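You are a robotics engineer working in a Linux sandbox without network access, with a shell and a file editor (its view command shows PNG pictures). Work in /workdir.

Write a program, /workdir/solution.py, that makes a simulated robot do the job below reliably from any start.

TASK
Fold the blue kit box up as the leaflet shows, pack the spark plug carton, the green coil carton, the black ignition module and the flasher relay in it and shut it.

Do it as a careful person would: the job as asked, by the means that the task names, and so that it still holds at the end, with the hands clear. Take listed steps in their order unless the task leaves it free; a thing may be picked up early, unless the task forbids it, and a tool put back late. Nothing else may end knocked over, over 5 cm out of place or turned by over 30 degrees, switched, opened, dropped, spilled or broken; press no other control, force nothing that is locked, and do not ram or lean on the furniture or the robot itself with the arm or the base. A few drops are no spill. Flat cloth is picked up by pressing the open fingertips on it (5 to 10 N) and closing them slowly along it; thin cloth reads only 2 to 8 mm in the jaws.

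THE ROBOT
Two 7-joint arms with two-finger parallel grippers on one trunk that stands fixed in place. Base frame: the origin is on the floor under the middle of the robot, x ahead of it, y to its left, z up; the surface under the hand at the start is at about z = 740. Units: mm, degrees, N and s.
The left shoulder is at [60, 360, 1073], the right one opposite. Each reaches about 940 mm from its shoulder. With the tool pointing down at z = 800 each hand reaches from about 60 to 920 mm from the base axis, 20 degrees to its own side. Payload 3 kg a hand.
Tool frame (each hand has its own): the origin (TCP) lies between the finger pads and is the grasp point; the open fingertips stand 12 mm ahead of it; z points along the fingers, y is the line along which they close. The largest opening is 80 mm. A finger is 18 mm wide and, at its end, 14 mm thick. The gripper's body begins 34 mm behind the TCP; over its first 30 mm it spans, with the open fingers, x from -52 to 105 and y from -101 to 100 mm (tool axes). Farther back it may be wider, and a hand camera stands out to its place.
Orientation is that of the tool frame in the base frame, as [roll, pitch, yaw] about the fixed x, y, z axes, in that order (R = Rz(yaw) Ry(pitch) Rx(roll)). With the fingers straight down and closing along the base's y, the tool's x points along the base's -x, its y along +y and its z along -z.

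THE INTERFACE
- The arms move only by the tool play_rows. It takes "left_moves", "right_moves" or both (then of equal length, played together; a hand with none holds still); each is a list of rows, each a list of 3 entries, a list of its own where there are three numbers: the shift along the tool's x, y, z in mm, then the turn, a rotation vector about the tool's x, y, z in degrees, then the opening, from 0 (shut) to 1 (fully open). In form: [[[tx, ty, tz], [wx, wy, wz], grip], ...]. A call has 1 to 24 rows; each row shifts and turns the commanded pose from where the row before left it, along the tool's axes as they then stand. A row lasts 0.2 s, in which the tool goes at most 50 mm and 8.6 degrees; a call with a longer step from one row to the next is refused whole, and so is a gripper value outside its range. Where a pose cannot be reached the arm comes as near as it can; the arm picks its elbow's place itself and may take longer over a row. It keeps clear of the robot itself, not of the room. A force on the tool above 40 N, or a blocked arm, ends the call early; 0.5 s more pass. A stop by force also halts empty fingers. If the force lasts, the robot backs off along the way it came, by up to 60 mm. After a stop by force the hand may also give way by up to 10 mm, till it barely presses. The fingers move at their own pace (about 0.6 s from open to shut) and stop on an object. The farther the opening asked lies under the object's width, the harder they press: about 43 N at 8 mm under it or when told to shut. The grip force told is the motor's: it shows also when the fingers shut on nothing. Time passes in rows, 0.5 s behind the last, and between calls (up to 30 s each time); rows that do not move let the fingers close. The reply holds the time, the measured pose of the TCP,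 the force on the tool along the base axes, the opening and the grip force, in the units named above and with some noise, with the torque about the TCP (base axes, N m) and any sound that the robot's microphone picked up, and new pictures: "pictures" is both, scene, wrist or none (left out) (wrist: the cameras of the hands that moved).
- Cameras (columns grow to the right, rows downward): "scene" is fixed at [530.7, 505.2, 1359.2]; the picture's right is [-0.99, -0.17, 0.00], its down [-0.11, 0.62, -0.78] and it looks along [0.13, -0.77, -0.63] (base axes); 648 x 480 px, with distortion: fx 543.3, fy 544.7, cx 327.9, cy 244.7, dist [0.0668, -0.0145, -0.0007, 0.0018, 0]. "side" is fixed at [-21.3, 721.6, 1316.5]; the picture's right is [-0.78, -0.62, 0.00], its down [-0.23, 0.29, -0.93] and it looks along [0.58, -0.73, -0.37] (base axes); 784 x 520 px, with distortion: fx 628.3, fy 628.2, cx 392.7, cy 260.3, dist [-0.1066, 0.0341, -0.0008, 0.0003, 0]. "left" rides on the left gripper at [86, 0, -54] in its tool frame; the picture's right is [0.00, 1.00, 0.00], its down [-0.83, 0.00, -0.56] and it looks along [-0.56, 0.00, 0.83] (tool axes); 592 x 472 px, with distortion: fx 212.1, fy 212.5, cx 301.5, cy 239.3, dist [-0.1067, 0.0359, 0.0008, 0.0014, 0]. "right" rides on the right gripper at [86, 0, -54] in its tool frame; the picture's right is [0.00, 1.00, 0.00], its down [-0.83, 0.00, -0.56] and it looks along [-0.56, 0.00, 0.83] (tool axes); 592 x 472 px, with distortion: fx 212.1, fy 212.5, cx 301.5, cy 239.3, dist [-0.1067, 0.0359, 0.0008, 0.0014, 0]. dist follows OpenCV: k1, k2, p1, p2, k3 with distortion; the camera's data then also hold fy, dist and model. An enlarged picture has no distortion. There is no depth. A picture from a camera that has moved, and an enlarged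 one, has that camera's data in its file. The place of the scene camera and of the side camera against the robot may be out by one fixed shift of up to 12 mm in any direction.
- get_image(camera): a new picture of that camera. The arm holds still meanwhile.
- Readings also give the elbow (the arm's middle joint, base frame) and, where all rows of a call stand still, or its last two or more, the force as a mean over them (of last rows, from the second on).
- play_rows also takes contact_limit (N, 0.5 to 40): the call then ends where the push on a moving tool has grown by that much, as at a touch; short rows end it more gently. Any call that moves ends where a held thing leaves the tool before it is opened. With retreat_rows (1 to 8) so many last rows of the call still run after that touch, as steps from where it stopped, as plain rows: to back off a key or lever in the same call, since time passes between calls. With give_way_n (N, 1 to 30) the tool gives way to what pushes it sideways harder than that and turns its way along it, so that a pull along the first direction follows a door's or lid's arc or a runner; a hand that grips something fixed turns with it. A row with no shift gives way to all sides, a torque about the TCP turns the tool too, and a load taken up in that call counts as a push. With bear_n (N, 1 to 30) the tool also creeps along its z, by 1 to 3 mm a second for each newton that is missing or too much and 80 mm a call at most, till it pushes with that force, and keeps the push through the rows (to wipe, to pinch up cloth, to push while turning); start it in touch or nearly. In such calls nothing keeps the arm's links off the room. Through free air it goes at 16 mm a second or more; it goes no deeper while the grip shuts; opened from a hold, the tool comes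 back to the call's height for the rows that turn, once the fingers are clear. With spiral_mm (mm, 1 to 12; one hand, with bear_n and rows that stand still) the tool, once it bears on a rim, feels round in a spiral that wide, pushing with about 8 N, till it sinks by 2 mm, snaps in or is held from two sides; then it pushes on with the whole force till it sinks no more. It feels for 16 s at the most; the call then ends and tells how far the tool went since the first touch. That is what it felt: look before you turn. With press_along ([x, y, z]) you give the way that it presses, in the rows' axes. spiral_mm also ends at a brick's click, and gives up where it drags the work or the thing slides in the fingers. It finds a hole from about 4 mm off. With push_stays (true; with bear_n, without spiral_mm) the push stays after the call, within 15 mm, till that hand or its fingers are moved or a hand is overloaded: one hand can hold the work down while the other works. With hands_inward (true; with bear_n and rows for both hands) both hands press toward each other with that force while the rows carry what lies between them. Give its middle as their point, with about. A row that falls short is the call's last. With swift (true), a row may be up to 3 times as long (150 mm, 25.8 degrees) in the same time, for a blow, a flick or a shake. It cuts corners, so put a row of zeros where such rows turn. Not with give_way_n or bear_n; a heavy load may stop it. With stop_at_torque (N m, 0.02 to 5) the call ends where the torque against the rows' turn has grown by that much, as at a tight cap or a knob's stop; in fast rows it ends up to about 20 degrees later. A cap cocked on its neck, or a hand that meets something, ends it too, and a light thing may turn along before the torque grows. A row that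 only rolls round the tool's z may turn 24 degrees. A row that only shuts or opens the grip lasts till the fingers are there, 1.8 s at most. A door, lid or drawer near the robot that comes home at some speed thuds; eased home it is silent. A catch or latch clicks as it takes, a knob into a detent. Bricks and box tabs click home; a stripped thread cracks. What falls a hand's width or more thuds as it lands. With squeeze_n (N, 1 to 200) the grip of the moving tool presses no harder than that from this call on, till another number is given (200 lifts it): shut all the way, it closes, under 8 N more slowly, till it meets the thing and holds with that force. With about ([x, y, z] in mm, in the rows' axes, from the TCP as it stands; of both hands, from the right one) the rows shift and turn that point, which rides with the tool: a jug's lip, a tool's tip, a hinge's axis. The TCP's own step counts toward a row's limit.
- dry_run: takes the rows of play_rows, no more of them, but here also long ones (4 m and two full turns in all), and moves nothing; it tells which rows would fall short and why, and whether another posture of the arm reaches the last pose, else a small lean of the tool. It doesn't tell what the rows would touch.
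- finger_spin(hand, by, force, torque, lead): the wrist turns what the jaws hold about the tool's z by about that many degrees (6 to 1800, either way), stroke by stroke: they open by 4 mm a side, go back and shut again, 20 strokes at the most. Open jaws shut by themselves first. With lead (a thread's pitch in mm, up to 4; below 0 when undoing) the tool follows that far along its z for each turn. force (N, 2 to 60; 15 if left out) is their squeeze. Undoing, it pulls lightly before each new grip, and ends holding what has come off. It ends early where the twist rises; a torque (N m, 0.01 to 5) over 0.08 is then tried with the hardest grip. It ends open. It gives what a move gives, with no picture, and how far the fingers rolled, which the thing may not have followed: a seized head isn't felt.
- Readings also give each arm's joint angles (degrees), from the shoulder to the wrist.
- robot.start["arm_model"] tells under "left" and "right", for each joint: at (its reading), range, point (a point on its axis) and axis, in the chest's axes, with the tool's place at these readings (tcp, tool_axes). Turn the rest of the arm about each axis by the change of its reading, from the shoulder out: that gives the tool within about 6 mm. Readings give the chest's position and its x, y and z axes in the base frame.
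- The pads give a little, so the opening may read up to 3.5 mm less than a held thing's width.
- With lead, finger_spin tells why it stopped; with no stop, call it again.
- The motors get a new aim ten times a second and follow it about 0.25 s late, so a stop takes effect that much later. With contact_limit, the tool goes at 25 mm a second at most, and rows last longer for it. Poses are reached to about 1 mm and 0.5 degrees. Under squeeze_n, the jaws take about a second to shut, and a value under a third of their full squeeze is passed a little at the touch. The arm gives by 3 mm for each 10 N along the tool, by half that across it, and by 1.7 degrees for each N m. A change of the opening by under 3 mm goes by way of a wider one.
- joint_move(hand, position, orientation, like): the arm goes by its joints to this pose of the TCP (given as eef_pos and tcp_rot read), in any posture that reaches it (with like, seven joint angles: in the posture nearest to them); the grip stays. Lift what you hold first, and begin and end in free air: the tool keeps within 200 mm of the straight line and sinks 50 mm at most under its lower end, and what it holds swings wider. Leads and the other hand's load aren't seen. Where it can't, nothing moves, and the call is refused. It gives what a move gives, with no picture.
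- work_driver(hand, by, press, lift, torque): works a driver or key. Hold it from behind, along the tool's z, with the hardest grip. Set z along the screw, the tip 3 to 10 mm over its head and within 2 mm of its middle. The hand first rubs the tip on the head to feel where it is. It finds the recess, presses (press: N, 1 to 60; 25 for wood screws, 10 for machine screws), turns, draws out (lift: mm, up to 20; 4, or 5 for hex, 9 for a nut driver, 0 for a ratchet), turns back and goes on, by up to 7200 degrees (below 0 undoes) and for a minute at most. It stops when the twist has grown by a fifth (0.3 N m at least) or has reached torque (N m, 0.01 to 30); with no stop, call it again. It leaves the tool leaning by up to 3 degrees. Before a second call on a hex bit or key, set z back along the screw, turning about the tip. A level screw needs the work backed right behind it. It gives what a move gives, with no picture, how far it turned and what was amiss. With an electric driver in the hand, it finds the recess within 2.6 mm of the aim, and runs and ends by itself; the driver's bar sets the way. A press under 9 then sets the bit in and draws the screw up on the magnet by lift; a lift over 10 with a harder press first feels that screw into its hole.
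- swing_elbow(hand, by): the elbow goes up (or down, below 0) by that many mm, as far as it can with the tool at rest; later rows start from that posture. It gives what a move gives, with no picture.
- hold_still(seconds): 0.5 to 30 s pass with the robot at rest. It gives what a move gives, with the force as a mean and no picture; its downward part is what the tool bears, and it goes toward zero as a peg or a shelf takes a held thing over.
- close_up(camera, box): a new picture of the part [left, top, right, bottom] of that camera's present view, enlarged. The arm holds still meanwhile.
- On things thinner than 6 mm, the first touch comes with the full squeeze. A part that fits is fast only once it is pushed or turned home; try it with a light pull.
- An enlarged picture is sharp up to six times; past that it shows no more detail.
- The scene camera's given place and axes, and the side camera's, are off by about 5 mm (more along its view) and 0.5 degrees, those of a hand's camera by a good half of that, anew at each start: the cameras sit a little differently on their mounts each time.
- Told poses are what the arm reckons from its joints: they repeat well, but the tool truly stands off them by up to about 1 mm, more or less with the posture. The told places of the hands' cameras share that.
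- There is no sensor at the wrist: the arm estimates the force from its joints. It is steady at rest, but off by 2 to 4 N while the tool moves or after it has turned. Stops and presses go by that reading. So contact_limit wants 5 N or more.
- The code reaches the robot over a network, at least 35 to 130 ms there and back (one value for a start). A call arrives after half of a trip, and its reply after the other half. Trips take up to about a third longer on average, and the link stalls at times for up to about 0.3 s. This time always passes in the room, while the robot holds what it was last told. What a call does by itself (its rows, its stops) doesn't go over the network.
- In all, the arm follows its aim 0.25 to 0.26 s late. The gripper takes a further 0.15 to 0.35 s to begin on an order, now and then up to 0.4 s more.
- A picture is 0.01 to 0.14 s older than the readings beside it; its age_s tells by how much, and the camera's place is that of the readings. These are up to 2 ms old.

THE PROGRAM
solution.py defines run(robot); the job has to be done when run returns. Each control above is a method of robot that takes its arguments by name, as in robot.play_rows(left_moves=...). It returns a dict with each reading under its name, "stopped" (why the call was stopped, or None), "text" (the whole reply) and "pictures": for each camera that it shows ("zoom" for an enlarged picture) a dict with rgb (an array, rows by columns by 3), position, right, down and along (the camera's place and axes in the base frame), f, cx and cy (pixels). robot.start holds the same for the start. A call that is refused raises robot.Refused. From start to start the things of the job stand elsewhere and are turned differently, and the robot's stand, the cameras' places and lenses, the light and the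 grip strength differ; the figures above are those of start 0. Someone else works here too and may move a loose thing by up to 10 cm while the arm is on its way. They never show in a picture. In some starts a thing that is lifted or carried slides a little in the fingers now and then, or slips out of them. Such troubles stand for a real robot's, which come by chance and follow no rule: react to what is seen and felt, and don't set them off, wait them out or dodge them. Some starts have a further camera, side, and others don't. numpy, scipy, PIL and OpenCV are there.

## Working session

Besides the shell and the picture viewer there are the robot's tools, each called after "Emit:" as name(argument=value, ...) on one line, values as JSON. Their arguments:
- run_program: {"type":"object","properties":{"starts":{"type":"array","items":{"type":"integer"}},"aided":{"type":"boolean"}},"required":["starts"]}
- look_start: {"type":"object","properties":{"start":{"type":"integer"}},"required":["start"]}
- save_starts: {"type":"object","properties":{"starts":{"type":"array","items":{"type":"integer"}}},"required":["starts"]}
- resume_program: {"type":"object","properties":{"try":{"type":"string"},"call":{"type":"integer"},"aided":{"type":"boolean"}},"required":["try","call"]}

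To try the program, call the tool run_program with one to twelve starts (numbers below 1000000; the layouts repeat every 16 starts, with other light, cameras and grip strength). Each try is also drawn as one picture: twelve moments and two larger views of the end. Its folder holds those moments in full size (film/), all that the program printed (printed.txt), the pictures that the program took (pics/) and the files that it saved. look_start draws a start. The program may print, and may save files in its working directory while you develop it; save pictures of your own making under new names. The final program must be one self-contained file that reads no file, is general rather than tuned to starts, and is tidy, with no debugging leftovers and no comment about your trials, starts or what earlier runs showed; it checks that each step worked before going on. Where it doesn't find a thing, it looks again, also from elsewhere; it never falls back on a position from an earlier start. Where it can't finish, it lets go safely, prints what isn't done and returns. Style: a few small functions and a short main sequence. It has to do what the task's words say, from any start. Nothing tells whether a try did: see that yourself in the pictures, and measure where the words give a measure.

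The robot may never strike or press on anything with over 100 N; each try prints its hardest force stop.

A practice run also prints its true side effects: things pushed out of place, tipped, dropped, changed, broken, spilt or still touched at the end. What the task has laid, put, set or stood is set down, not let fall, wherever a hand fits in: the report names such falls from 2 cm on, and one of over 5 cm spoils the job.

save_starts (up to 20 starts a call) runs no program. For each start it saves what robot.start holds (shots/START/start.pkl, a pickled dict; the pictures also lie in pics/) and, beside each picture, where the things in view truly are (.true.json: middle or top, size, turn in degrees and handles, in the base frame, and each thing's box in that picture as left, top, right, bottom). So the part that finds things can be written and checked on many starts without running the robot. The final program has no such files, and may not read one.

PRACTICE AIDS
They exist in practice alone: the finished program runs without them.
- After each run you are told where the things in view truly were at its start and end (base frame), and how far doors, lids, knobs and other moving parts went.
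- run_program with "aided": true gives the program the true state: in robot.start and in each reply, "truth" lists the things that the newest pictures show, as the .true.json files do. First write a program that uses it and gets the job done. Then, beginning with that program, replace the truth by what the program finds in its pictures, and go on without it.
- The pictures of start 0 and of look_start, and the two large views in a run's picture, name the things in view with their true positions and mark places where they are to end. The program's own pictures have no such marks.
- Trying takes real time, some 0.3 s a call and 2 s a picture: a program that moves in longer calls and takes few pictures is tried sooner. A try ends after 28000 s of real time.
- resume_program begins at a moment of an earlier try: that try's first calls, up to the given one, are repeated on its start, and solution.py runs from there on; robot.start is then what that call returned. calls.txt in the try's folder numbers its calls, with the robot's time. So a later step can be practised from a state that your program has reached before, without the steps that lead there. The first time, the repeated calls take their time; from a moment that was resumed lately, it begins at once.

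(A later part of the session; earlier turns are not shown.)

Emit:
run_program(starts=[96,97,100,101,104,105,107,109], aided=true)

```text
start 96: the program ran to its end; ended at 1310 s after 804 calls; force stops 1, the hardest at 40 N; side effects: none; picture: runs/092_start96/film.png
truly, at the start (base frame, mm): blue kit box middle [702.0, -192.0, 741.0], turned 160.0 degrees; spark plug carton middle [597.0, -518.0, 753.0], turned 42.0 degrees; blue kit box inside top [702.0, -193.0, 742.0], turned 160.0 degrees; green coil carton middle [797.0, -541.0, 762.0], turned -87.0 degrees; black ignition module middle [570.0, 108.0, 751.0], turned 87.0 degrees; flasher relay middle [805.0, 75.0, 760.0], turned -27.0 degrees; blue kit box right lid wing middle [536.0, -346.0, 741.0], turned to 0.0 degrees (shut 90.0, open 0.0); blue kit box lid flap middle [602.0, -465.0, 741.0], turned to -0.0 degrees (shut 90.0, open 0.0); blue kit box lid middle [634.0, -378.0, 741.0], turned to -0.0 degrees (shut 90.0, open 0.0); blue kit box right front ear middle [632.0, -58.0, 741.0], turned to -0.0 degrees (shut 90.0, open 0.0); blue kit box right back ear middle [563.0, -248.0, 741.0], turned to 0.0 degrees (shut 90.0, open 0.0); blue kit box back wall middle [667.0, -287.0, 741.0], turned to -0.0 degrees (shut 90.0, open 0.0); blue kit box left lid wing middle [729.0, -416.0, 741.0], turned to 0.0 degrees (shut 90.0, open 0.0); blue kit box right side middle [597.0, -154.0, 741.0], turned to -0.0 degrees (shut 90.0, open 0.0); blue kit box left back ear middle [773.0, -324.0, 741.0], turned to 0.0 degrees (shut 90.0, open 0.0); blue kit box inner wall middle [756.0, -45.0, 741.0], turned to -0.0 degrees (shut 90.0, open 0.0)
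truly, at the end (base frame, mm): blue kit box middle [602.0, -114.0, 741.0], turned 179.0 degrees; spark plug carton middle [594.0, -159.0, 754.0], turned -2.0 degrees; blue kit box inside top [602.0, -115.0, 742.0], turned 179.0 degrees; green coil carton middle [658.0, -107.0, 764.0], turned -92.0 degrees; black ignition module middle [602.0, -101.0, 753.0], turned 87.0 degrees; flasher relay middle [552.0, -94.0, 762.0], turned 31.0 degrees; blue kit box wall top middle [603.0, -41.0, 793.0], turned to 88.9 degrees (shut 90.0, open 0.0); blue kit box back wall middle [600.0, -189.0, 767.0], turned to 88.3 degrees (shut 90.0, open 0.0); blue kit box front wall middle [603.0, -39.0, 767.0], turned to 89.5 degrees (shut 90.0, open 0.0); blue kit box right back ear middle [541.0, -184.0, 767.0], turned to 90.3 degrees (shut 90.0, open 0.0); blue kit box right front ear middle [546.0, -40.0, 767.0], turned to 89.6 degrees (shut 90.0, open 0.0); blue kit box inner wall middle [603.0, -44.0, 767.0], turned to 90.3 degrees (shut 90.0, open 0.0); blue kit box left back ear middle [659.0, -187.0, 767.0], turned to 90.3 degrees (shut 90.0, open 0.0); blue kit box lid flap middle [603.0, -47.0, 769.0], turned to 87.5 degrees (shut 90.0, open 0.0); folded blue t-shirt middle [647.0, 451.0, 769.0], turned -89.0 degrees; blue kit box left front ear middle [660.0, -43.0, 767.0], turned to 89.6 degrees (shut 90.0, open 0.0)
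truly, parts that move: blue kit box right lid wing turns from 90 (shut) to 0 (open) degrees: 0 at the start, 0 to 151.8 on the way, 90.2 at the end; blue kit box lid flap turns from 90 (shut) to 0 (open) degrees: -0 at the start, -0.1 to 101.4 on the way, 87.5 at the end; blue kit box lid turns from 90 (shut) to 0 (open) degrees: -0 at the start, -0.3 to 92.5 on the way, 92.5 at the end; blue kit box right front ear turns from 90 (shut) to 0 (open) degrees: -0 at the start, -40.5 to 154.8 on the way, 89.6 at the end; blue kit box right back ear turns from 90 (shut) to 0 (open) degrees: 0 at the start, -40.4 to 153.6 on the way, 90.3 at the end; blue kit box back wall turns from 90 (shut) to 0 (open) degrees: -0 at the start, -2.5 to 90.5 on the way, 88.3 at the end; blue kit box left lid wing turns from 90 (shut) to 0 (open) degrees: 0 at the start, 0 to 151.1 on the way, 89.8 at the end; blue kit box right side turns from 90 (shut) to 0 (open) degrees: -0 at the start, -0 to 152.7 on the way, 89.3 at the end

start 97: the program ran to its end; ended at 1234 s after 808 calls; force stops 0; side effects: none; picture: runs/092_start97/film.png
truly, at the start (base frame, mm): blue kit box middle [649.0, -156.0, 741.0], turned -179.0 degrees; spark plug carton middle [729.0, -533.0, 752.0], turned 65.0 degrees; blue kit box inside top [649.0, -157.0, 742.0], turned -179.0 degrees; green coil carton middle [733.0, -635.0, 762.0], turned -160.0 degrees; black ignition module middle [587.0, 85.0, 751.0], turned 155.0 degrees; flasher relay middle [665.0, 97.0, 760.0], turned -6.0 degrees; blue kit box right lid wing middle [549.0, -359.0, 741.0], turned to 0.0 degrees (shut 90.0, open 0.0); blue kit box right front ear middle [535.0, -56.0, 741.0], turned to -0.0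 degrees (shut 90.0, open 0.0); blue kit box lid flap middle [653.0, -446.0, 741.0], turned to 0.0 degrees (shut 90.0, open 0.0); blue kit box inner wall middle [646.0, 1.0, 741.0], turned to -0.0 degrees (shut 90.0, open 0.0); blue kit box lid middle [652.0, -354.0, 741.0], turned to 0.0 degrees (shut 90.0, open 0.0); blue kit box right back ear middle [539.0, -258.0, 741.0], turned to 0.0 degrees (shut 90.0, open 0.0); blue kit box wall top middle [646.0, -27.0, 741.0], turned to -0.0 degrees (shut 90.0, open 0.0); blue kit box front wall middle [647.0, -55.0, 741.0], turned to -0.0 degrees (shut 90.0, open 0.0); blue kit box right side middle [536.0, -158.0, 741.0], turned to -0.0 degrees (shut 90.0, open 0.0); blue kit box back wall middle [650.0, -257.0, 741.0], turned to -0.0 degrees (shut 90.0, open 0.0)
truly, at the end (base frame, mm): blue kit box middle [590.0, -110.0, 741.0], turned -180.0 degrees; spark plug carton middle [583.0, -153.0, 754.0], turned 0.0 degrees; blue kit box inside top [590.0, -111.0, 742.0], turned -180.0 degrees; green coil carton middle [641.0, -105.0, 764.0], turned -91.0 degrees; black ignition module middle [590.0, -97.0, 753.0], turned 90.0 degrees; flasher relay middle [536.0, -91.0, 762.0], turned 61.0 degrees; blue kit box wall top middle [590.0, -37.0, 793.0], turned to 89.3 degrees (shut 90.0, open 0.0); blue kit box front wall middle [590.0, -35.0, 767.0], turned to 89.5 degrees (shut 90.0, open 0.0); blue kit box back wall middle [590.0, -186.0, 767.0], turned to 88.1 degrees (shut 90.0, open 0.0); blue kit box inner wall middle [590.0, -40.0, 767.0], turned to 89.9 degrees (shut 90.0, open 0.0); blue kit box lid flap middle [590.0, -44.0, 770.0], turned to 87.7 degrees (shut 90.0, open 0.0); blue kit box right front ear middle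 [533.0, -38.0, 767.0], turned to 89.6 degrees (shut 90.0, open 0.0); blue kit box right back ear middle [532.0, -182.0, 767.0], turned to 90.1 degrees (shut 90.0, open 0.0); blue kit box left front ear middle [647.0, -38.0, 767.0], turned to 89.6 degrees (shut 90.0, open 0.0); blue kit box left back ear middle [649.0, -182.0, 767.0], turned to 89.8 degrees (shut 90.0, open 0.0); folded blue t-shirt middle [647.0, 451.0, 769.0], turned -89.0 degrees
truly, parts that move: blue kit box right lid wing turns from 90 (shut) to 0 (open) degrees: 0 at the start, 0 to 152.2 on the way, 90.8 at the end; blue kit box right front ear turns from 90 (shut) to 0 (open) degrees: -0 at the start, -27.8 to 153.9 on the way, 89.6 at the end; blue kit box lid flap turns from 90 (shut) to 0 (open) degrees: 0 at the start, 0 to 105.6 on the way, 87.7 at the end; blue kit box inner wall turns from 90 (shut) to 0 (open) degrees: -0 at the start, -0.1 to 109.1 on the way, 89.9 at the end; blue kit box lid turns from 90 (shut) to 0 (open) degrees: 0 at the start, -0.7 to 92.2 on the way, 92.2 at the end; blue kit box right back ear turns from 90 (shut) to 0 (open) degrees: 0 at the start, -27.7 to 154.3 on the way, 90.1 at the end; blue kit box wall top turns from 90 (shut) to 0 (open) degrees: -0 at the start, -0.5 to 102.6 on the way, 89.3 at the end; blue kit box front wall turns from 90 (shut) to 0 (open) degrees: -0 at the start, -0 to 90.5 on the way, 89.5 at the end

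start 100: the program ran to its end; ended at 1148 s after 708 calls; force stops 0; side effects: none; picture: runs/092_start100/film.png
truly, at the start (base frame, mm): blue kit box middle [691.0, -102.0, 741.0], turned 164.0 degrees; spark plug carton middle [805.0, -496.0, 752.0], turned -141.0 degrees; blue kit box inside top [691.0, -103.0, 742.0], turned 164.0 degrees; green coil carton middle [646.0, -485.0, 762.0], turned 96.0 degrees; black ignition module middle [762.0, 197.0, 751.0], turned 96.0 degrees; flasher relay middle [600.0, 161.0, 760.0], turned -24.0 degrees; blue kit box lid flap middle [611.0, -381.0, 741.0], turned to 0.0 degrees (shut 90.0, open 0.0); blue kit box right lid wing middle [537.0, -267.0, 741.0], turned to 0.0 degrees (shut 90.0, open 0.0); blue kit box lid middle [637.0, -292.0, 741.0], turned to 0.0 degrees (shut 90.0, open 0.0); blue kit box right front ear middle [612.0, 26.0, 741.0], turned to -0.0 degrees (shut 90.0, open 0.0); blue kit box inner wall middle [735.0, 49.0, 741.0], turned to -0.0 degrees (shut 90.0, open 0.0); blue kit box wall top middle [727.0, 22.0, 741.0], turned to -0.0 degrees (shut 90.0, open 0.0); blue kit box left lid wing middle [735.0, -324.0, 741.0], turned to 0.0 degrees (shut 90.0, open 0.0); blue kit box right back ear middle [556.0, -167.0, 741.0], turned to 0.0 degrees (shut 90.0, open 0.0); blue kit box front wall middle [719.0, -5.0, 741.0], turned to -0.0 degrees (shut 90.0, open 0.0); blue kit box back wall middle [664.0, -199.0, 741.0], turned to -0.0 degrees (shut 90.0, open 0.0)
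truly, at the end (base frame, mm): blue kit box middle [599.0, -118.0, 741.0], turned 178.0 degrees; spark plug carton middle [587.0, -164.0, 754.0], turned 178.0 degrees; blue kit box inside top [599.0, -119.0, 742.0], turned 178.0 degrees; green coil carton middle [649.0, -111.0, 764.0], turned -2.0 degrees; black ignition module middle [595.0, -107.0, 753.0], turned 88.0 degrees; flasher relay middle [544.0, -100.0, 762.0], turned 4.0 degrees; blue kit box wall top middle [601.0, -45.0, 793.0], turned to 88.7 degrees (shut 90.0, open 0.0); blue kit box back wall middle [597.0, -193.0, 767.0], turned to 87.7 degrees (shut 90.0, open 0.0); blue kit box right back ear middle [538.0, -189.0, 767.0], turned to 89.5 degrees (shut 90.0, open 0.0); blue kit box left back ear middle [655.0, -192.0, 767.0], turned to 89.5 degrees (shut 90.0, open 0.0); blue kit box front wall middle [601.0, -43.0, 767.0], turned to 89.5 degrees (shut 90.0, open 0.0); blue kit box right front ear middle [544.0, -44.0, 767.0], turned to 89.6 degrees (shut 90.0, open 0.0); blue kit box inner wall middle [601.0, -48.0, 767.0], turned to 90.5 degrees (shut 90.0, open 0.0); blue kit box lid flap middle [601.0, -52.0, 768.0], turned to 86.5 degrees (shut 90.0, open 0.0); blue kit box left front ear middle [658.0, -47.0, 767.0], turned to 89.6 degrees (shut 90.0, open 0.0); blue kit box lid middle [599.0, -123.0, 792.0], turned to 93.4 degrees (shut 90.0, open 0.0)
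truly, parts that move: blue kit box lid flap turns from 90 (shut) to 0 (open) degrees: 0 at the start, 0 to 103.7 on the way, 86.5 at the end; blue kit box right lid wing turns from 90 (shut) to 0 (open) degrees: 0 at the start, 0 to 152.6 on the way, 90.6 at the end; blue kit box lid turns from 90 (shut) to 0 (open) degrees: 0 at the start, -0.3 to 93.4 on the way, 93.4 at the end; blue kit box right front ear turns from 90 (shut) to 0 (open) degrees: -0 at the start, -45.5 to 153.9 on the way, 89.6 at the end; blue kit box inner wall turns from 90 (shut) to 0 (open) degrees: -0 at the start, -0.3 to 106.6 on the way, 90.5 at the end; blue kit box wall top turns from 90 (shut) to 0 (open) degrees: -0 at the start, -0.4 to 102.5 on the way, 88.7 at the end; blue kit box left lid wing turns from 90 (shut) to 0 (open) degrees: 0 at the start, 0 to 153.5 on the way, 91.3 at the end; blue kit box right back ear turns from 90 (shut) to 0 (open) degrees: 0 at the start, -45.4 to 153.6 on the way, 89.5 at the end

start 101: the program ran to its end; ended at 1198 s after 772 calls; force stops 0; side effects: none; picture: runs/092_start101/film.png
truly, at the start (base frame, mm): blue kit box middle [658.0, -137.0, 741.0], turned 171.0 degrees; spark plug carton middle [604.0, -473.0, 753.0], turned -158.0 degrees; blue kit box inside top [658.0, -138.0, 742.0], turned 171.0 degrees; green coil carton middle [771.0, -486.0, 762.0], turned -46.0 degrees; black ignition module middle [628.0, 179.0, 751.0], turned 121.0 degrees; flasher relay middle [573.0, 81.0, 760.0], turned -32.0 degrees; blue kit box right lid wing middle [525.0, -320.0, 741.0], turned to 0.0 degrees (shut 90.0, open 0.0); blue kit box right front ear middle [563.0, -19.0, 741.0], turned to -0.0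 degrees (shut 90.0, open 0.0); blue kit box lid middle [627.0, -332.0, 741.0], turned to -0.0 degrees (shut 90.0, open 0.0); blue kit box inner wall middle [682.0, 18.0, 741.0], turned to -0.0 degrees (shut 90.0, open 0.0); blue kit box lid flap middle [613.0, -424.0, 741.0], turned to -0.0 degrees (shut 90.0, open 0.0); blue kit box right back ear middle [532.0, -218.0, 741.0], turned to 0.0 degrees (shut 90.0, open 0.0); blue kit box wall top middle [678.0, -9.0, 741.0], turned to -0.0 degrees (shut 90.0, open 0.0); blue kit box front wall middle [673.0, -37.0, 741.0], turned to -0.0 degrees (shut 90.0, open 0.0); blue kit box back wall middle [642.0, -236.0, 741.0], turned to -0.0 degrees (shut 90.0, open 0.0); blue kit box left lid wing middle [728.0, -352.0, 741.0], turned to 0.0 degrees (shut 90.0, open 0.0)
truly, at the end (base frame, mm): blue kit box middle [599.0, -121.0, 741.0], turned 178.0 degrees; spark plug carton middle [588.0, -167.0, 754.0], turned 177.0 degrees; blue kit box inside top [599.0, -123.0, 742.0], turned 178.0 degrees; green coil carton middle [652.0, -121.0, 764.0], turned -92.0 degrees; black ignition module middle [595.0, -108.0, 753.0], turned 89.0 degrees; flasher relay middle [547.0, -101.0, 762.0], turned 34.0 degrees; blue kit box back wall middle [597.0, -197.0, 767.0], turned to 87.7 degrees (shut 90.0, open 0.0); blue kit box wall top middle [602.0, -49.0, 793.0], turned to 88.9 degrees (shut 90.0, open 0.0); blue kit box right back ear middle [538.0, -192.0, 767.0], turned to 89.5 degrees (shut 90.0, open 0.0); blue kit box left back ear middle [655.0, -196.0, 767.0], turned to 89.5 degrees (shut 90.0, open 0.0); blue kit box front wall middle [602.0, -47.0, 767.0], turned to 89.5 degrees (shut 90.0, open 0.0); blue kit box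 right front ear middle [545.0, -47.0, 767.0], turned to 89.6 degrees (shut 90.0, open 0.0); blue kit box lid flap middle [601.0, -55.0, 772.0], turned to 87.7 degrees (shut 90.0, open 0.0); blue kit box inner wall middle [602.0, -52.0, 767.0], turned to 90.3 degrees (shut 90.0, open 0.0); blue kit box left front ear middle [659.0, -51.0, 767.0], turned to 89.6 degrees (shut 90.0, open 0.0); blue kit box lid middle [599.0, -127.0, 793.0], turned to 92.1 degrees (shut 90.0, open 0.0)
truly, parts that move: blue kit box right lid wing turns from 90 (shut) to 0 (open) degrees: 0 at the start, 0 to 151.7 on the way, 89.7 at the end; blue kit box right front ear turns from 90 (shut) to 0 (open) degrees: -0 at the start, -40.9 to 154.2 on the way, 89.6 at the end; blue kit box lid turns from 90 (shut) to 0 (open) degrees: -0 at the start, -0.1 to 92.1 on the way, 92.1 at the end; blue kit box inner wall turns from 90 (shut) to 0 (open) degrees: -0 at the start, -0.3 to 109 on the way, 90.3 at the end; blue kit box lid flap turns from 90 (shut) to 0 (open) degrees: -0 at the start, -0.1 to 102.7 on the way, 87.7 at the end; blue kit box right back ear turns from 90 (shut) to 0 (open) degrees: 0 at the start, -40.8 to 153.6 on the way, 89.5 at the end; blue kit box wall top turns from 90 (shut) to 0 (open) degrees: -0 at the start, -0.4 to 102.6 on the way, 88.9 at the end; blue kit box front wall turns from 90 (shut) to 0 (open) degrees: -0 at the start, -0 to 90.5 on the way, 89.5 at the end

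start 104: the program ran to its end; ended at 1139 s after 738 calls; force stops 0; side effects: none; picture: runs/092_start104/film.png
truly, at the start (base frame, mm): blue kit box middle [692.0, -93.0, 741.0], turned 177.0 degrees; spark plug carton middle [876.0, -511.0, 752.0], turned -179.0 degrees; blue kit box inside top [692.0, -94.0, 742.0], turned 177.0 degrees; green coil carton middle [658.0, -501.0, 762.0], turned -29.0 degrees; black ignition module middle [590.0, 140.0, 751.0], turned 46.0 degrees; flasher relay middle [751.0, 150.0, 760.0], turned 35.0 degrees; blue kit box right lid wing middle [580.0, -289.0, 741.0], turned to 0.0 degrees (shut 90.0, open 0.0); blue kit box right back ear middle [576.0, -187.0, 741.0], turned to 0.0 degrees (shut 90.0, open 0.0); blue kit box lid middle [683.0, -290.0, 741.0], turned to 0.0 degrees (shut 90.0, open 0.0); blue kit box lid flap middle [678.0, -383.0, 741.0], turned to 0.0 degrees (shut 90.0, open 0.0); blue kit box back wall middle [687.0, -193.0, 741.0], turned to -0.0 degrees (shut 90.0, open 0.0); blue kit box right side middle [581.0, -87.0, 741.0], turned to -0.0 degrees (shut 90.0, open 0.0); blue kit box right front ear middle [586.0, 14.0, 741.0], turned to -0.0 degrees (shut 90.0, open 0.0); blue kit box left lid wing middle [785.0, -299.0, 741.0], turned to 0.0 degrees (shut 90.0, open 0.0); blue kit box left back ear middle [799.0, -198.0, 741.0], turned to 0.0 degrees (shut 90.0, open 0.0); blue kit box inner wall middle [700.0, 64.0, 741.0], turned to -0.0 degrees (shut 90.0, open 0.0)
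truly, at the end (base frame, mm): blue kit box middle [600.0, -114.0, 741.0], turned 179.0 degrees; spark plug carton middle [589.0, -159.0, 754.0], turned 179.0 degrees; blue kit box inside top [600.0, -116.0, 742.0], turned 179.0 degrees; green coil carton middle [649.0, -110.0, 764.0], turned -90.0 degrees; black ignition module middle [598.0, -100.0, 753.0], turned -90.0 degrees; flasher relay middle [546.0, -94.0, 762.0], turned 69.0 degrees; blue kit box wall top middle [601.0, -42.0, 793.0], turned to 88.4 degrees (shut 90.0, open 0.0); blue kit box back wall middle [598.0, -190.0, 767.0], turned to 87.7 degrees (shut 90.0, open 0.0); blue kit box right back ear middle [540.0, -186.0, 767.0], turned to 89.5 degrees (shut 90.0, open 0.0); blue kit box front wall middle [602.0, -40.0, 767.0], turned to 89.5 degrees (shut 90.0, open 0.0); blue kit box left back ear middle [657.0, -188.0, 767.0], turned to 89.5 degrees (shut 90.0, open 0.0); blue kit box right front ear middle [544.0, -41.0, 767.0], turned to 89.6 degrees (shut 90.0, open 0.0); blue kit box inner wall middle [601.0, -45.0, 768.0], turned to 90.8 degrees (shut 90.0, open 0.0); blue kit box lid flap middle [601.0, -48.0, 769.0], turned to 87.0 degrees (shut 90.0, open 0.0); folded blue t-shirt middle [647.0, 451.0, 769.0], turned -89.0 degrees; blue kit box left front ear middle [659.0, -43.0, 767.0], turned to 89.6 degrees (shut 90.0, open 0.0)
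truly, parts that move: blue kit box right lid wing turns from 90 (shut) to 0 (open) degrees: 0 at the start, 0 to 152.8 on the way, 90.6 at the end; blue kit box right back ear turns from 90 (shut) to 0 (open) degrees: 0 at the start, -42.7 to 152.9 on the way, 89.5 at the end; blue kit box lid turns from 90 (shut) to 0 (open) degrees: 0 at the start, -0.5 to 92.9 on the way, 92.9 at the end; blue kit box lid flap turns from 90 (shut) to 0 (open) degrees: 0 at the start, 0 to 106.4 on the way, 87 at the end; blue kit box back wall turns from 90 (shut) to 0 (open) degrees: -0 at the start, -1.6 to 90.5 on the way, 87.7 at the end; blue kit box right side turns from 90 (shut) to 0 (open) degrees: -0 at the start, -0 to 153.2 on the way, 89.3 at the end; blue kit box right front ear turns from 90 (shut) to 0 (open) degrees: -0 at the start, -42.8 to 154 on the way, 89.6 at the end; blue kit box left lid wing turns from 90 (shut) to 0 (open) degrees: 0 at the start, 0 to 152.8 on the way, 91 at the end

start 105: the program ran to its end; ended at 1188 s after 717 calls; force stops 0; side effects: none; picture: runs/092_start105/film.png
truly, at the start (base frame, mm): blue kit box middle [667.0, -218.0, 741.0], turned -6.0 degrees; spark plug carton middle [727.0, -511.0, 752.0], turned -112.0 degrees; blue kit box inside top [667.0, -217.0, 742.0], turned -6.0 degrees; green coil carton middle [570.0, -546.0, 762.0], turned -95.0 degrees; black ignition module middle [673.0, 182.0, 751.0], turned -128.0 degrees; flasher relay middle [547.0, 131.0, 760.0], turned -85.0 degrees; blue kit box left lid wing middle [584.0, -8.0, 741.0], turned to 0.0 degrees (shut 90.0, open 0.0); blue kit box left back ear middle [566.0, -108.0, 741.0], turned to 0.0 degrees (shut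 90.0, open 0.0); blue kit box lid flap middle [695.0, 71.0, 741.0], turned to 0.0 degrees (shut 90.0, open 0.0); blue kit box lid middle [686.0, -22.0, 741.0], turned to 0.0 degrees (shut 90.0, open 0.0); blue kit box back wall middle [677.0, -118.0, 741.0], turned to -0.0 degrees (shut 90.0, open 0.0); blue kit box left front ear middle [546.0, -308.0, 741.0], turned to -0.0 degrees (shut 90.0, open 0.0); blue kit box left side middle [555.0, -207.0, 741.0], turned to -0.0 degrees (shut 90.0, open 0.0); blue kit box inner wall middle [652.0, -375.0, 741.0], turned to -0.0 degrees (shut 90.0, open 0.0); blue kit box wall top middle [654.0, -347.0, 741.0], turned to -0.0 degrees (shut 90.0, open 0.0); blue kit box front wall middle [657.0, -319.0, 741.0], turned to -0.0 degrees (shut 90.0, open 0.0)
truly, at the end (base frame, mm): blue kit box middle [596.0, -121.0, 741.0], turned -180.0 degrees; spark plug carton middle [589.0, -170.0, 754.0], turned 179.0 degrees; blue kit box inside top [596.0, -122.0, 742.0], turned -180.0 degrees; green coil carton middle [650.0, -122.0, 764.0], turned 0.0 degrees; black ignition module middle [596.0, -107.0, 753.0], turned 89.0 degrees; flasher relay middle [545.0, -106.0, 762.0], turned -19.0 degrees; blue kit box back wall middle [596.0, -197.0, 767.0], turned to 87.8 degrees (shut 90.0, open 0.0); blue kit box wall top middle [596.0, -49.0, 793.0], turned to 89.3 degrees (shut 90.0, open 0.0); blue kit box right back ear middle [537.0, -194.0, 767.0], turned to 89.5 degrees (shut 90.0, open 0.0); blue kit box left back ear middle [654.0, -194.0, 767.0], turned to 89.5 degrees (shut 90.0, open 0.0); blue kit box front wall middle [596.0, -46.0, 767.0], turned to 89.5 degrees (shut 90.0, open 0.0); blue kit box inner wall middle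 [596.0, -52.0, 767.0], turned to 89.9 degrees (shut 90.0, open 0.0); blue kit box right front ear middle [539.0, -49.0, 767.0], turned to 89.6 degrees (shut 90.0, open 0.0); blue kit box lid flap middle [596.0, -55.0, 768.0], turned to 86.4 degrees (shut 90.0, open 0.0); blue kit box left front ear middle [652.0, -49.0, 767.0], turned to 89.6 degrees (shut 90.0, open 0.0); blue kit box lid middle [596.0, -127.0, 791.0], turned to 93.5 degrees (shut 90.0, open 0.0)
truly, parts that move: blue kit box left lid wing turns from 90 (shut) to 0 (open) degrees: 0 at the start, 0 to 152.5 on the way, 90.7 at the end; blue kit box left back ear turns from 90 (shut) to 0 (open) degrees: 0 at the start, -47.2 to 152.8 on the way, 89.5 at the end; blue kit box lid flap turns from 90 (shut) to 0 (open) degrees: 0 at the start, 0 to 107.4 on the way, 86.4 at the end; blue kit box lid turns from 90 (shut) to 0 (open) degrees: 0 at the start, 0 to 93.5 on the way, 93.5 at the end; blue kit box back wall turns from 90 (shut) to 0 (open) degrees: -0 at the start, -0.9 to 90.5 on the way, 87.8 at the end; blue kit box left front ear turns from 90 (shut) to 0 (open) degrees: -0 at the start, -47.3 to 154 on the way, 89.6 at the end; blue kit box left side turns from 90 (shut) to 0 (open) degrees: -0 at the start, -0 to 154.2 on the way, 89.6 at the end; blue kit box inner wall turns from 90 (shut) to 0 (open) degrees: -0 at the start, -0 to 106.2 on the way, 89.9 at the end

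start 107: the program ran to its end; ended at 1244 s after 794 calls; force stops 0; side effects: none; picture: runs/092_start107/film.png
truly, at the start (base frame, mm): blue kit box middle [695.0, -29.0, 741.0], turned 164.0 degrees; spark plug carton middle [678.0, -525.0, 752.0], turned -135.0 degrees; blue kit box inside top [695.0, -30.0, 742.0], turned 164.0 degrees; green coil carton middle [787.0, -440.0, 762.0], turned -99.0 degrees; black ignition module middle [547.0, 184.0, 751.0], turned 57.0 degrees; flasher relay middle [634.0, 169.0, 760.0], turned 13.0 degrees; blue kit box right side middle [588.0, 1.0, 741.0], turned to -0.0 degrees (shut 90.0, open 0.0); blue kit box right front ear middle [615.0, 99.0, 741.0], turned to -0.0 degrees (shut 90.0, open 0.0); blue kit box lid flap middle [617.0, -309.0, 741.0], turned to 0.0 degrees (shut 90.0, open 0.0); blue kit box right back ear middle [561.0, -95.0, 741.0], turned to 0.0 degrees (shut 90.0, open 0.0); blue kit box front wall middle [723.0, 68.0, 741.0], turned to -0.0 degrees (shut 90.0, open 0.0); blue kit box wall top middle [730.0, 95.0, 741.0], turned to -0.0 degrees (shut 90.0, open 0.0); blue kit box lid middle [642.0, -219.0, 741.0], turned to 0.0 degrees (shut 90.0, open 0.0); blue kit box right lid wing middle [542.0, -195.0, 741.0], turned to 0.0 degrees (shut 90.0, open 0.0); blue kit box inner wall middle [738.0, 122.0, 741.0], turned to -0.0 degrees (shut 90.0, open 0.0); blue kit box back wall middle [668.0, -126.0, 741.0], turned to -0.0 degrees (shut 90.0, open 0.0)
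truly, at the end (base frame, mm): blue kit box middle [600.0, -120.0, 741.0], turned -180.0 degrees; spark plug carton middle [592.0, -166.0, 754.0], turned -180.0 degrees; blue kit box inside top [600.0, -121.0, 742.0], turned -180.0 degrees; green coil carton middle [650.0, -116.0, 764.0], turned -90.0 degrees; black ignition module middle [597.0, -106.0, 753.0], turned -90.0 degrees; flasher relay middle [546.0, -102.0, 762.0], turned 82.0 degrees; blue kit box wall top middle [599.0, -47.0, 793.0], turned to 89.0 degrees (shut 90.0, open 0.0); blue kit box back wall middle [600.0, -195.0, 767.0], turned to 87.7 degrees (shut 90.0, open 0.0); blue kit box right back ear middle [542.0, -192.0, 767.0], turned to 89.5 degrees (shut 90.0, open 0.0); blue kit box left back ear middle [659.0, -192.0, 767.0], turned to 89.5 degrees (shut 90.0, open 0.0); blue kit box front wall middle [599.0, -45.0, 767.0], turned to 89.5 degrees (shut 90.0, open 0.0); blue kit box inner wall middle [599.0, -50.0, 767.0], turned to 90.2 degrees (shut 90.0, open 0.0); blue kit box right front ear middle [542.0, -47.0, 767.0], turned to 89.6 degrees (shut 90.0, open 0.0); blue kit box lid flap middle [600.0, -53.0, 769.0], turned to 86.7 degrees (shut 90.0, open 0.0); blue kit box left front ear middle [656.0, -47.0, 767.0], turned to 89.6 degrees (shut 90.0, open 0.0); blue kit box lid middle [600.0, -125.0, 792.0], turned to 93.1 degrees (shut 90.0, open 0.0)
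truly, parts that move: blue kit box right side turns from 90 (shut) to 0 (open) degrees: -0 at the start, -0 to 154 on the way, 89.4 at the end; blue kit box right front ear turns from 90 (shut) to 0 (open) degrees: -0 at the start, -46.1 to 154.1 on the way, 89.6 at the end; blue kit box lid flap turns from 90 (shut) to 0 (open) degrees: 0 at the start, 0 to 101.1 on the way, 86.7 at the end; blue kit box right back ear turns from 90 (shut) to 0 (open) degrees: 0 at the start, -46 to 152.9 on the way, 89.5 at the end; blue kit box front wall turns from 90 (shut) to 0 (open) degrees: -0 at the start, -0 to 90.5 on the way, 89.5 at the end; blue kit box wall top turns from 90 (shut) to 0 (open) degrees: -0 at the start, -0.4 to 102.3 on the way, 89 at the end; blue kit box lid turns from 90 (shut) to 0 (open) degrees: 0 at the start, -0.5 to 93.1 on the way, 93.1 at the end; blue kit box right lid wing turns from 90 (shut) to 0 (open) degrees: 0 at the start, -0.1 to 153.3 on the way, 91.1 at the end

start 109: the program ran to its end; ended at 1218 s after 817 calls; force stops 1, the hardest at 40 N; side effects: none; picture: runs/092_start109/film.png
truly, at the start (base frame, mm): blue kit box middle [675.0, -188.0, 741.0], turned -179.0 degrees; spark plug carton middle [626.0, -479.0, 754.0], turned 3.0 degrees; blue kit box inside top [675.0, -189.0, 742.0], turned -179.0 degrees; green coil carton middle [759.0, -534.0, 762.0], turned -13.0 degrees; black ignition module middle [643.0, 178.0, 751.0], turned -38.0 degrees; flasher relay middle [784.0, 125.0, 760.0], turned -126.0 degrees; blue kit box right lid wing middle [575.0, -391.0, 741.0], turned to 0.0 degrees (shut 90.0, open 0.0); blue kit box right front ear middle [562.0, -88.0, 741.0],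 turned to 0.0 degrees (shut 90.0, open 0.0); blue kit box right back ear middle [565.0, -289.0, 741.0], turned to 0.0 degrees (shut 90.0, open 0.0); blue kit box inner wall middle [673.0, -31.0, 741.0], turned to -0.0 degrees (shut 90.0, open 0.0); blue kit box wall top middle [673.0, -59.0, 741.0], turned to -0.0 degrees (shut 90.0, open 0.0); blue kit box front wall middle [674.0, -87.0, 741.0], turned to -0.0 degrees (shut 90.0, open 0.0); blue kit box right side middle [563.0, -189.0, 741.0], turned to 0.0 degrees (shut 90.0, open 0.0); blue kit box lid middle [678.0, -386.0, 741.0], turned to -0.0 degrees (shut 90.0, open 0.0); blue kit box back wall middle [677.0, -289.0, 741.0], turned to 0.0 degrees (shut 90.0, open 0.0); blue kit box lid flap middle [679.0, -478.0, 741.0], turned to -0.0 degrees (shut 90.0, open 0.0)
truly, at the end (base frame, mm): blue kit box middle [596.0, -108.0, 741.0], turned -180.0 degrees; spark plug carton middle [586.0, -152.0, 754.0], turned 0.0 degrees; blue kit box inside top [596.0, -109.0, 742.0], turned -180.0 degrees; green coil carton middle [646.0, -103.0, 764.0], turned 90.0 degrees; black ignition module middle [594.0, -87.0, 753.0], turned -90.0 degrees; flasher relay middle [542.0, -90.0, 762.0], turned -100.0 degrees; blue kit box wall top middle [595.0, -36.0, 793.0], turned to 89.2 degrees (shut 90.0, open 0.0); blue kit box front wall middle [595.0, -33.0, 767.0], turned to 89.5 degrees (shut 90.0, open 0.0); blue kit box back wall middle [596.0, -184.0, 767.0], turned to 87.7 degrees (shut 90.0, open 0.0); blue kit box inner wall middle [595.0, -39.0, 767.0], turned to 90.0 degrees (shut 90.0, open 0.0); blue kit box lid flap middle [595.0, -42.0, 770.0], turned to 87.3 degrees (shut 90.0, open 0.0); blue kit box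 right front ear middle [538.0, -36.0, 767.0], turned to 89.6 degrees (shut 90.0, open 0.0); blue kit box right back ear middle [538.0, -181.0, 767.0], turned to 89.5 degrees (shut 90.0, open 0.0); blue kit box left front ear middle [652.0, -36.0, 767.0], turned to 89.6 degrees (shut 90.0, open 0.0); blue kit box left back ear middle [655.0, -180.0, 767.0], turned to 89.5 degrees (shut 90.0, open 0.0); blue kit box lid middle [596.0, -114.0, 793.0], turned to 92.5 degrees (shut 90.0, open 0.0)
truly, parts that move: blue kit box right lid wing turns from 90 (shut) to 0 (open) degrees: 0 at the start, -0.2 to 153.2 on the way, 90.7 at the end; blue kit box right front ear turns from 90 (shut) to 0 (open) degrees: 0 at the start, -39.6 to 154.2 on the way, 89.6 at the end; blue kit box right back ear turns from 90 (shut) to 0 (open) degrees: 0 at the start, -39.5 to 153.1 on the way, 89.5 at the end; blue kit box inner wall turns from 90 (shut) to 0 (open) degrees: -0 at the start, -0.2 to 104.6 on the way, 90 at the end; blue kit box wall top turns from 90 (shut) to 0 (open) degrees: -0 at the start, -0.5 to 102.3 on the way, 89.2 at the end; blue kit box front wall turns from 90 (shut) to 0 (open) degrees: -0 at the start, -0 to 90.5 on the way, 89.5 at the end; blue kit box right side turns from 90 (shut) to 0 (open) degrees: 0 at the start, -0.2 to 152.5 on the way, 89.4 at the end; blue kit box lid turns from 90 (shut) to 0 (open) degrees: -0 at the start, -0.8 to 92.5 on the way, 92.5 at the end
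```

```bash
cd /workdir; ./ls_
```

```text
== 092_start100 0:#0 1:#72 2:#144 3:#211 4:#268 5:#345 6:#389 7:#453 8:#484 9:#632 END #690 t=1124 real 897 clicks 2 picks 7
  TROUBLE #47 the flasher relay is not properly in the jaws [slide_blank, clear_table, relocate, g]
  TROUBLE #593  right hand): the held thing left the tool[pack, relocate, g, put]
BW=87 lid=94/93 flap=63/86 NWG=93/91 FWG=92 
== 092_start101 0:#0 1:#133 2:#205 3:#274 4:#331 5:#412 6:#457 7:#519 8:#553 9:#696 END #754 t=1174 real 899 clicks 2 picks 8
BW=87 lid=93/92 flap=59/88 NWG=92/90 FWG=91 
== 092_start104 0:#0 1:#75 2:#147 3:#217 4:#275 5:#363 6:#408 7:#472 8:#506 9:#663 END #721 t=1117 real 876 clicks 2 picks 7
  TROUBLE #21 the coil carton is not properly in the jaws [slide_blank, clear_table, relocate, g]
BW=88 lid=92/93 flap=61/87 NWG=93/91 FWG=92 
== 092_start105 0:#0 1:#80 2:#152 3:#226 4:#284 5:#362 6:#406 7:#473 8:#506 9:#637 END #700 t=1166 real 894 clicks 2 picks 6
BW=88 lid=92/94 flap=64/86 NWG=93/90 FWG=92 
== 092_start107 0:#0 1:#160 2:#235 3:#304 4:#360 5:#440 6:#483 7:#548 8:#578 9:#713 END #777 t=1222 real 945 clicks 2 picks 8
BW=89 lid=93/93 flap=63/87 NWG=93/91 FWG=93 
== 092_start109 0:#0 1:#146 2:#221 3:#275 4:#334 5:#444 6:#514 7:#579 8:#612 9:#742 END #800 t=1196 real 906 clicks 2 picks 8
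  TROUBLE #56 no room to set the spark plug carton down [slide_blank, clear_table, relocate, g]
  TROUBLE #363  left hand):  40 N [fold_front, prise, move, play]
BW=89 lid=92/92 flap=66/87 NWG=92/91 FWG=92 
== 092_start96 0:#0 1:#102 2:#176 3:#247 4:#303 5:#423 6:#467 7:#532 8:#565 9:#728 END #786 t=1287 real 965 clicks 2 picks 7
  TROUBLE #352  left hand):  40 N [fold_front, roll_front, move, play]
    CLOSE #386 7 hand/hand door 217
    CLOSE #387 7 hand/hand door 217
    CLOSE #388 7 hand/hand door 217
    CLOSE #394 6 hand/hand door 212
    CLOSE #395 6 hand/hand door 212
    CLOSE #396 6 hand/hand door 212
    CLOSE #397 7 hand/hand door 212
    CLOSE #398 7 hand/hand door 212
    CLOSE #399 7 hand/hand door 212
    CLOSE #400 7 hand/hand door 212
    CLOSE #401 7 hand/hand door 212
    CLOSE #402 7 hand/hand door 212
    CLOSE #404 7 hand/hand door 212
BW=89 lid=91/92 flap=64/88 NWG=93/90 FWG=91 
== 092_start97 0:#0 1:#124 2:#196 3:#250 4:#309 5:#397 6:#440 7:#506 8:#562 9:#735 END #791 t=1213 real 904 clicks 2 picks 9
  TROUBLE #586 the spark plug carton is not properly in the jaws [pack, relocate, g, pick]
BW=88 lid=94/92 flap=58/88 NWG=93/91 FWG=92 
```

```bash
cd /workdir; cp -r src src_ok092; ./lf 092_start96 'STEP 4' 22 170 | grep -v CLOSE; echo; ./lf 092_start109 'STEP 4' 8 170; for s in 100 104 109 97; do echo == $s; grep -B4 -A3 -m1 TROUBLE runs/092_start$s/log.txt | grep -v ' box ' | cut -c1-200; done
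```

```text
STEP 4 fold_front #303 t=466 real 360
 #317 t=481 box lr [590.7 -110.7 180.4] err [-1.3 -1.7 0.4] NFE=84 NBE=-20/-20 FBE=-18/-18
 #332 t=502 box l [591.9 -110.2 178.7] err [-1.1 -1.2 -0.3] NFE=84/88 NBE=-20/-20 FBE=-18
 #336 t=511 None [] l [609.5 79.8 753. ] F[-0.2 14.1 6.4] w0.0
 #352 t=548 ['stopped in row 3 (left hand):  40 N '] l [606.8 -37.4 779.8] F[0.8 5.3 4.1] w6.2
 TROUBLE #352 passed its limit at 40 N [('fold_front', 1067), ('roll_front', 1040), ('move', 154), ('play', 190)]
 #365 t=566 box lr [598.9 -104.6 179.7] err [3.9 0.4 -0.3] FW=51/52 WT=63/57 IW=122/54 NBE=-20/-20 NWG=-10/0 FBE=-18
 #381 t=603 box l [593.5 -107.1 179.6] err [-1.5 -2.1 -0.4] FW=51/52 WT=63/57 IW=46/54 NBE=-20/-20 NWG=-10/0 FBE=-18

STEP 4 fold_front #334 t=459 real 366
 #344 t=471 box lr [602.3 -119.3 180.8] err [0.3 -0.3 -0.2] NBE=-20/-19 FBE=-21/-20
 #359 t=492 box l [601.2 -118.6 181.3] err [-0.8 -0.6 0.3] NBE=-20/-19 FBE=-21
 #363 t=501 ['stopped in row 13 (left hand):  40 N '] l [609.8 72.9 754.6] F[4.5 -2.1 -3. ] w10.8
 TROUBLE #363 passed its limit at 40 N [('fold_front', 1065), ('prise', 927), ('move', 154), ('play', 190)]
 #380 t=521 box lr [604. -119.6 180.2] err [1. -0.6 0.2] NBE=-20/-19 FBE=-21/-20
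 #394 t=540 box l [603. -117.7 180.8] err [-1. 1.3 0.8] IW=5/0 NBE=-20/-19 FBE=-21
 #426 t=597 None ['heard: click, click'] l [615. -48.9 759.6] F[-3.5 4.6 19.3] w6.4
== 100
  #35 parts coil[653 -535 -3]e[4 -8 -4] spark[811 -502 37]e[6 -6 -2] flasher[598 158 30]e[-2 -3 -6] ignition[763 196 -90]e[2 0 -6]
  #40 parts flasher[598 160 9]e[-2 -1 4]
  #47 pick flasher relay left [598. 160. 762.] roll -35 lean -0 w 54.5
  TROUBLE #47 the flasher relay is not properly in the jaws [('slide_blank', 847), ('clear_table', 825), ('relocate', 811), ('g', 1300)]
  #55 parts coil[654 -535 -2]e[4 -8 -2] spark[809 -502 37]e[4 -6 -2] flasher[531 205 9]e[-2 -2 7] ignition[765 195 -90]e[3 -1 -6]
    drift #63 r [0.7 0.  3.1]
== 104
  #6 parts coil[659 -501 -28]e[2 0 0] spark[880 -513 0]e[4 -2 -1] ignition[592 138 41]e[2 -2 -5] flasher[752 149 6]e[1 0 1]
  #15 parts coil[659 -497 -30]e[1 4 -1]
  #21 pick coil carton right [ 659.  -497.5  774. ] roll 60 lean 0 w 68.8
  TROUBLE #21 the coil carton is not properly in the jaws [('slide_blank', 847), ('clear_table', 825), ('relocate', 811), ('g', 1300)]
  #27 parts coil[724 -555 -22]e[2 0 4] spark[876 -512 0]e[0 -2 -1] ignition[593 138 41]e[3 -2 -5] flasher[753 149 -7]e[2 -1 2]
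  #33 parts ignition[593 142 45]e[3 2 -1]
== 109
  #45 parts coil[754 -552 0]e[0 -6 0] spark[628 -486 3]e[2 -7 1] flasher[782 122 15]e[-2 -2 6] ignition[642 177 -33]e[0 -1 4]
  #51 parts spark[629 -483 3]e[3 -5 1] ignition[495 -606 90]e[-147 -785 -52]
  #56 pick spark plug carton right [ 629.  -483.6  762. ] roll 4 lean 0 w 23.5
  #56 put spark plug carton None
  TROUBLE #56 no room to set the spark plug carton down [('slide_blank', 847), ('clear_table', 825), ('relocate', 812), ('g', 1300)]
  #63 parts coil[755 -552 0]e[0 -6 0] spark[629 -490 2]e[2 -7 -2] flasher[784 122 5]e[0 -2 -4] ignition[644 175 -32]e[1 -3 6]
  #69 parts spark[628 -488 5]e[2 -5 1]
== 97
  #573 parts coil[731 -636 18]e[-2 -1 -1] spark[724 -530 0]e[-1 0 0] flasher[681 130 7]e[3 2 -2] ignition[775 137 -93]e[5 4 -4]
  #580 parts coil[732 -635 18]e[-1 -1 -1] spark[725 -528 -1]e[-1 1 -2]
  #586 pick spark plug carton right [ 725.4 -528.6  762. ] roll -2 lean -0 w 47.6
  TROUBLE #586 the spark plug carton is not properly in the jaws [('pack', 1134), ('relocate', 808), ('g', 1300), ('pick', 693)]
  #593 parts coil[731 -636 13]e[-2 -1 -6] spark[783 -449 1]e[0 0 0] flasher[681 130 7]e[3 2 -2] ignition[777 136 -90]e[7 3 0]
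  #598 parts coil[731 -633 18]e[-2 1 -1] spark[782 -447 0]e[0 1 -1]
```

```bash
cd /workdir && grep -h -B1 "TROUBLE.*prise" runs/0[78]*/log.txt runs/09*/log.txt | grep stopped | sed -E 's/\[.stopped in (row [0-9]+).*.\] l/\1/' | cut -c1-200;  for d in runs/084_* runs/092_*; do awk '/STEP 4/,/STEP 5/' $d/log.txt | grep -m1 -A2 ' box l ' | grep -oE 'err \[[^]]*\]|l \[[^]]*\] F.*|stopped in row [0-9]+' | tr '\n' ' '; echo ${d##*_}; done; grep -E '^36[0-4] ' runs/092_start109/calls.txt runs/092_start109/arms.txt | cut -c1-200
```

```text
    #317 t=465 stopped in row 11 (left hand): the force on the to row 11 [606.6  79.7 753. ] F[ 0.2  3.3 -2. ] w5.8
  TROUBLE #317 stopped in row 11 (left hand): the force on the tool passed its limit at 40 N (the readings are from after the stop); the commanded pose is now the me [('fold_front', 1044), ('prise', 9
    #363 t=501 stopped in row 13 (left hand): the force on the to row 13 [609.8  72.9 754.6] F[ 4.5 -2.1 -3. ] w10.8
  TROUBLE #363 stopped in row 13 (left hand): the force on the tool passed its limit at 40 N (the readings are from after the stop); the commanded pose is now the me [('fold_front', 1065), ('prise', 9
err [-0.4 -1.6 -0.4] l [619.7  73.3 752.8] F[-6.  13.5  0.4] w0.0 start10
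err [-0.9 -1.   0.7] stopped in row 11 stopped in row 11 l [606.6  79.7 753. ] F[ 0.2  3.3 -2. ] w5.8 stopped in row 11 start12
start14
err [-0.6  0.3  0.1] start15
start3
err [-0.3  0.1  0.7] start4
start6
err [-0.1 -1.1 -0. ] start7
err [ 0.3 -0.5 -0.4] start100
err [ 0.5 -0.1  0.3] start101
err [ 0.7 -0.3  0. ] start104
err [ 0.7 -1.7  0.6] start105
err [0.1 0.2 0.6] start107
err [-0.8 -0.6  0.3] stopped in row 13 stopped in row 13 l [609.8  72.9 754.6] F[ 4.5 -2.1 -3. ] w10.8 stopped in row 13 start109
err [-1.1 -1.2 -0.3] l [609.5  79.8 753. ] F[-0.2 14.1  6.4] w0.0 start96
err [1.  1.3 0. ] start97
runs/092_start109/calls.txt:360 495.3 s play_rows
runs/092_start109/calls.txt:361 497.2 s joint_move
runs/092_start109/calls.txt:362 497.9 s joint_move
runs/092_start109/calls.txt:363 500.9 s play_rows
runs/092_start109/calls.txt:364 502.1 s play_rows
runs/092_start109/arms.txt:360 114 knob/plate door 204 p [608  79 815] [ 324  344 1264] [ -7  41  37 108 -39  45 -35] [ 552 -233  753] [ 252 -208 1289] [ 47  35 -27 130  42  23 -16]
runs/092_start109/arms.txt:361 113 knob/plate door 204 j [608  80 814] [ 337  377 1243] [-16  48  48 107 -50  51 -29] [ 552 -233  753] [ 252 -208 1289] [ 47  35 -27 130  42  23 -16]
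runs/092_start109/arms.txt:362 113 knob/plate door 204 j [608  79 814] [ 338  377 1242] [-16  48  48 107 -50  51 -29] [ 552 -233  753] [ 252 -208 1289] [ 47  35 -27 130  42  23 -16]
runs/092_start109/arms.txt:363 123 knob/hand door 204 p [609  72 754] [ 357  363 1208] [-11  54  42 103 -54  47 -27] [ 553 -233  754] [ 252 -208 1289] [ 47  35 -27 130  42  23 -16]
runs/092_start109/arms.txt:364 122 knob/hand door 204 p [609  72 752] [ 358  363 1206] [-11  54  42 103 -54  47 -27] [ 553 -233  754] [ 252 -208 1289] [ 47  35 -27 130  42  23 -16]
```

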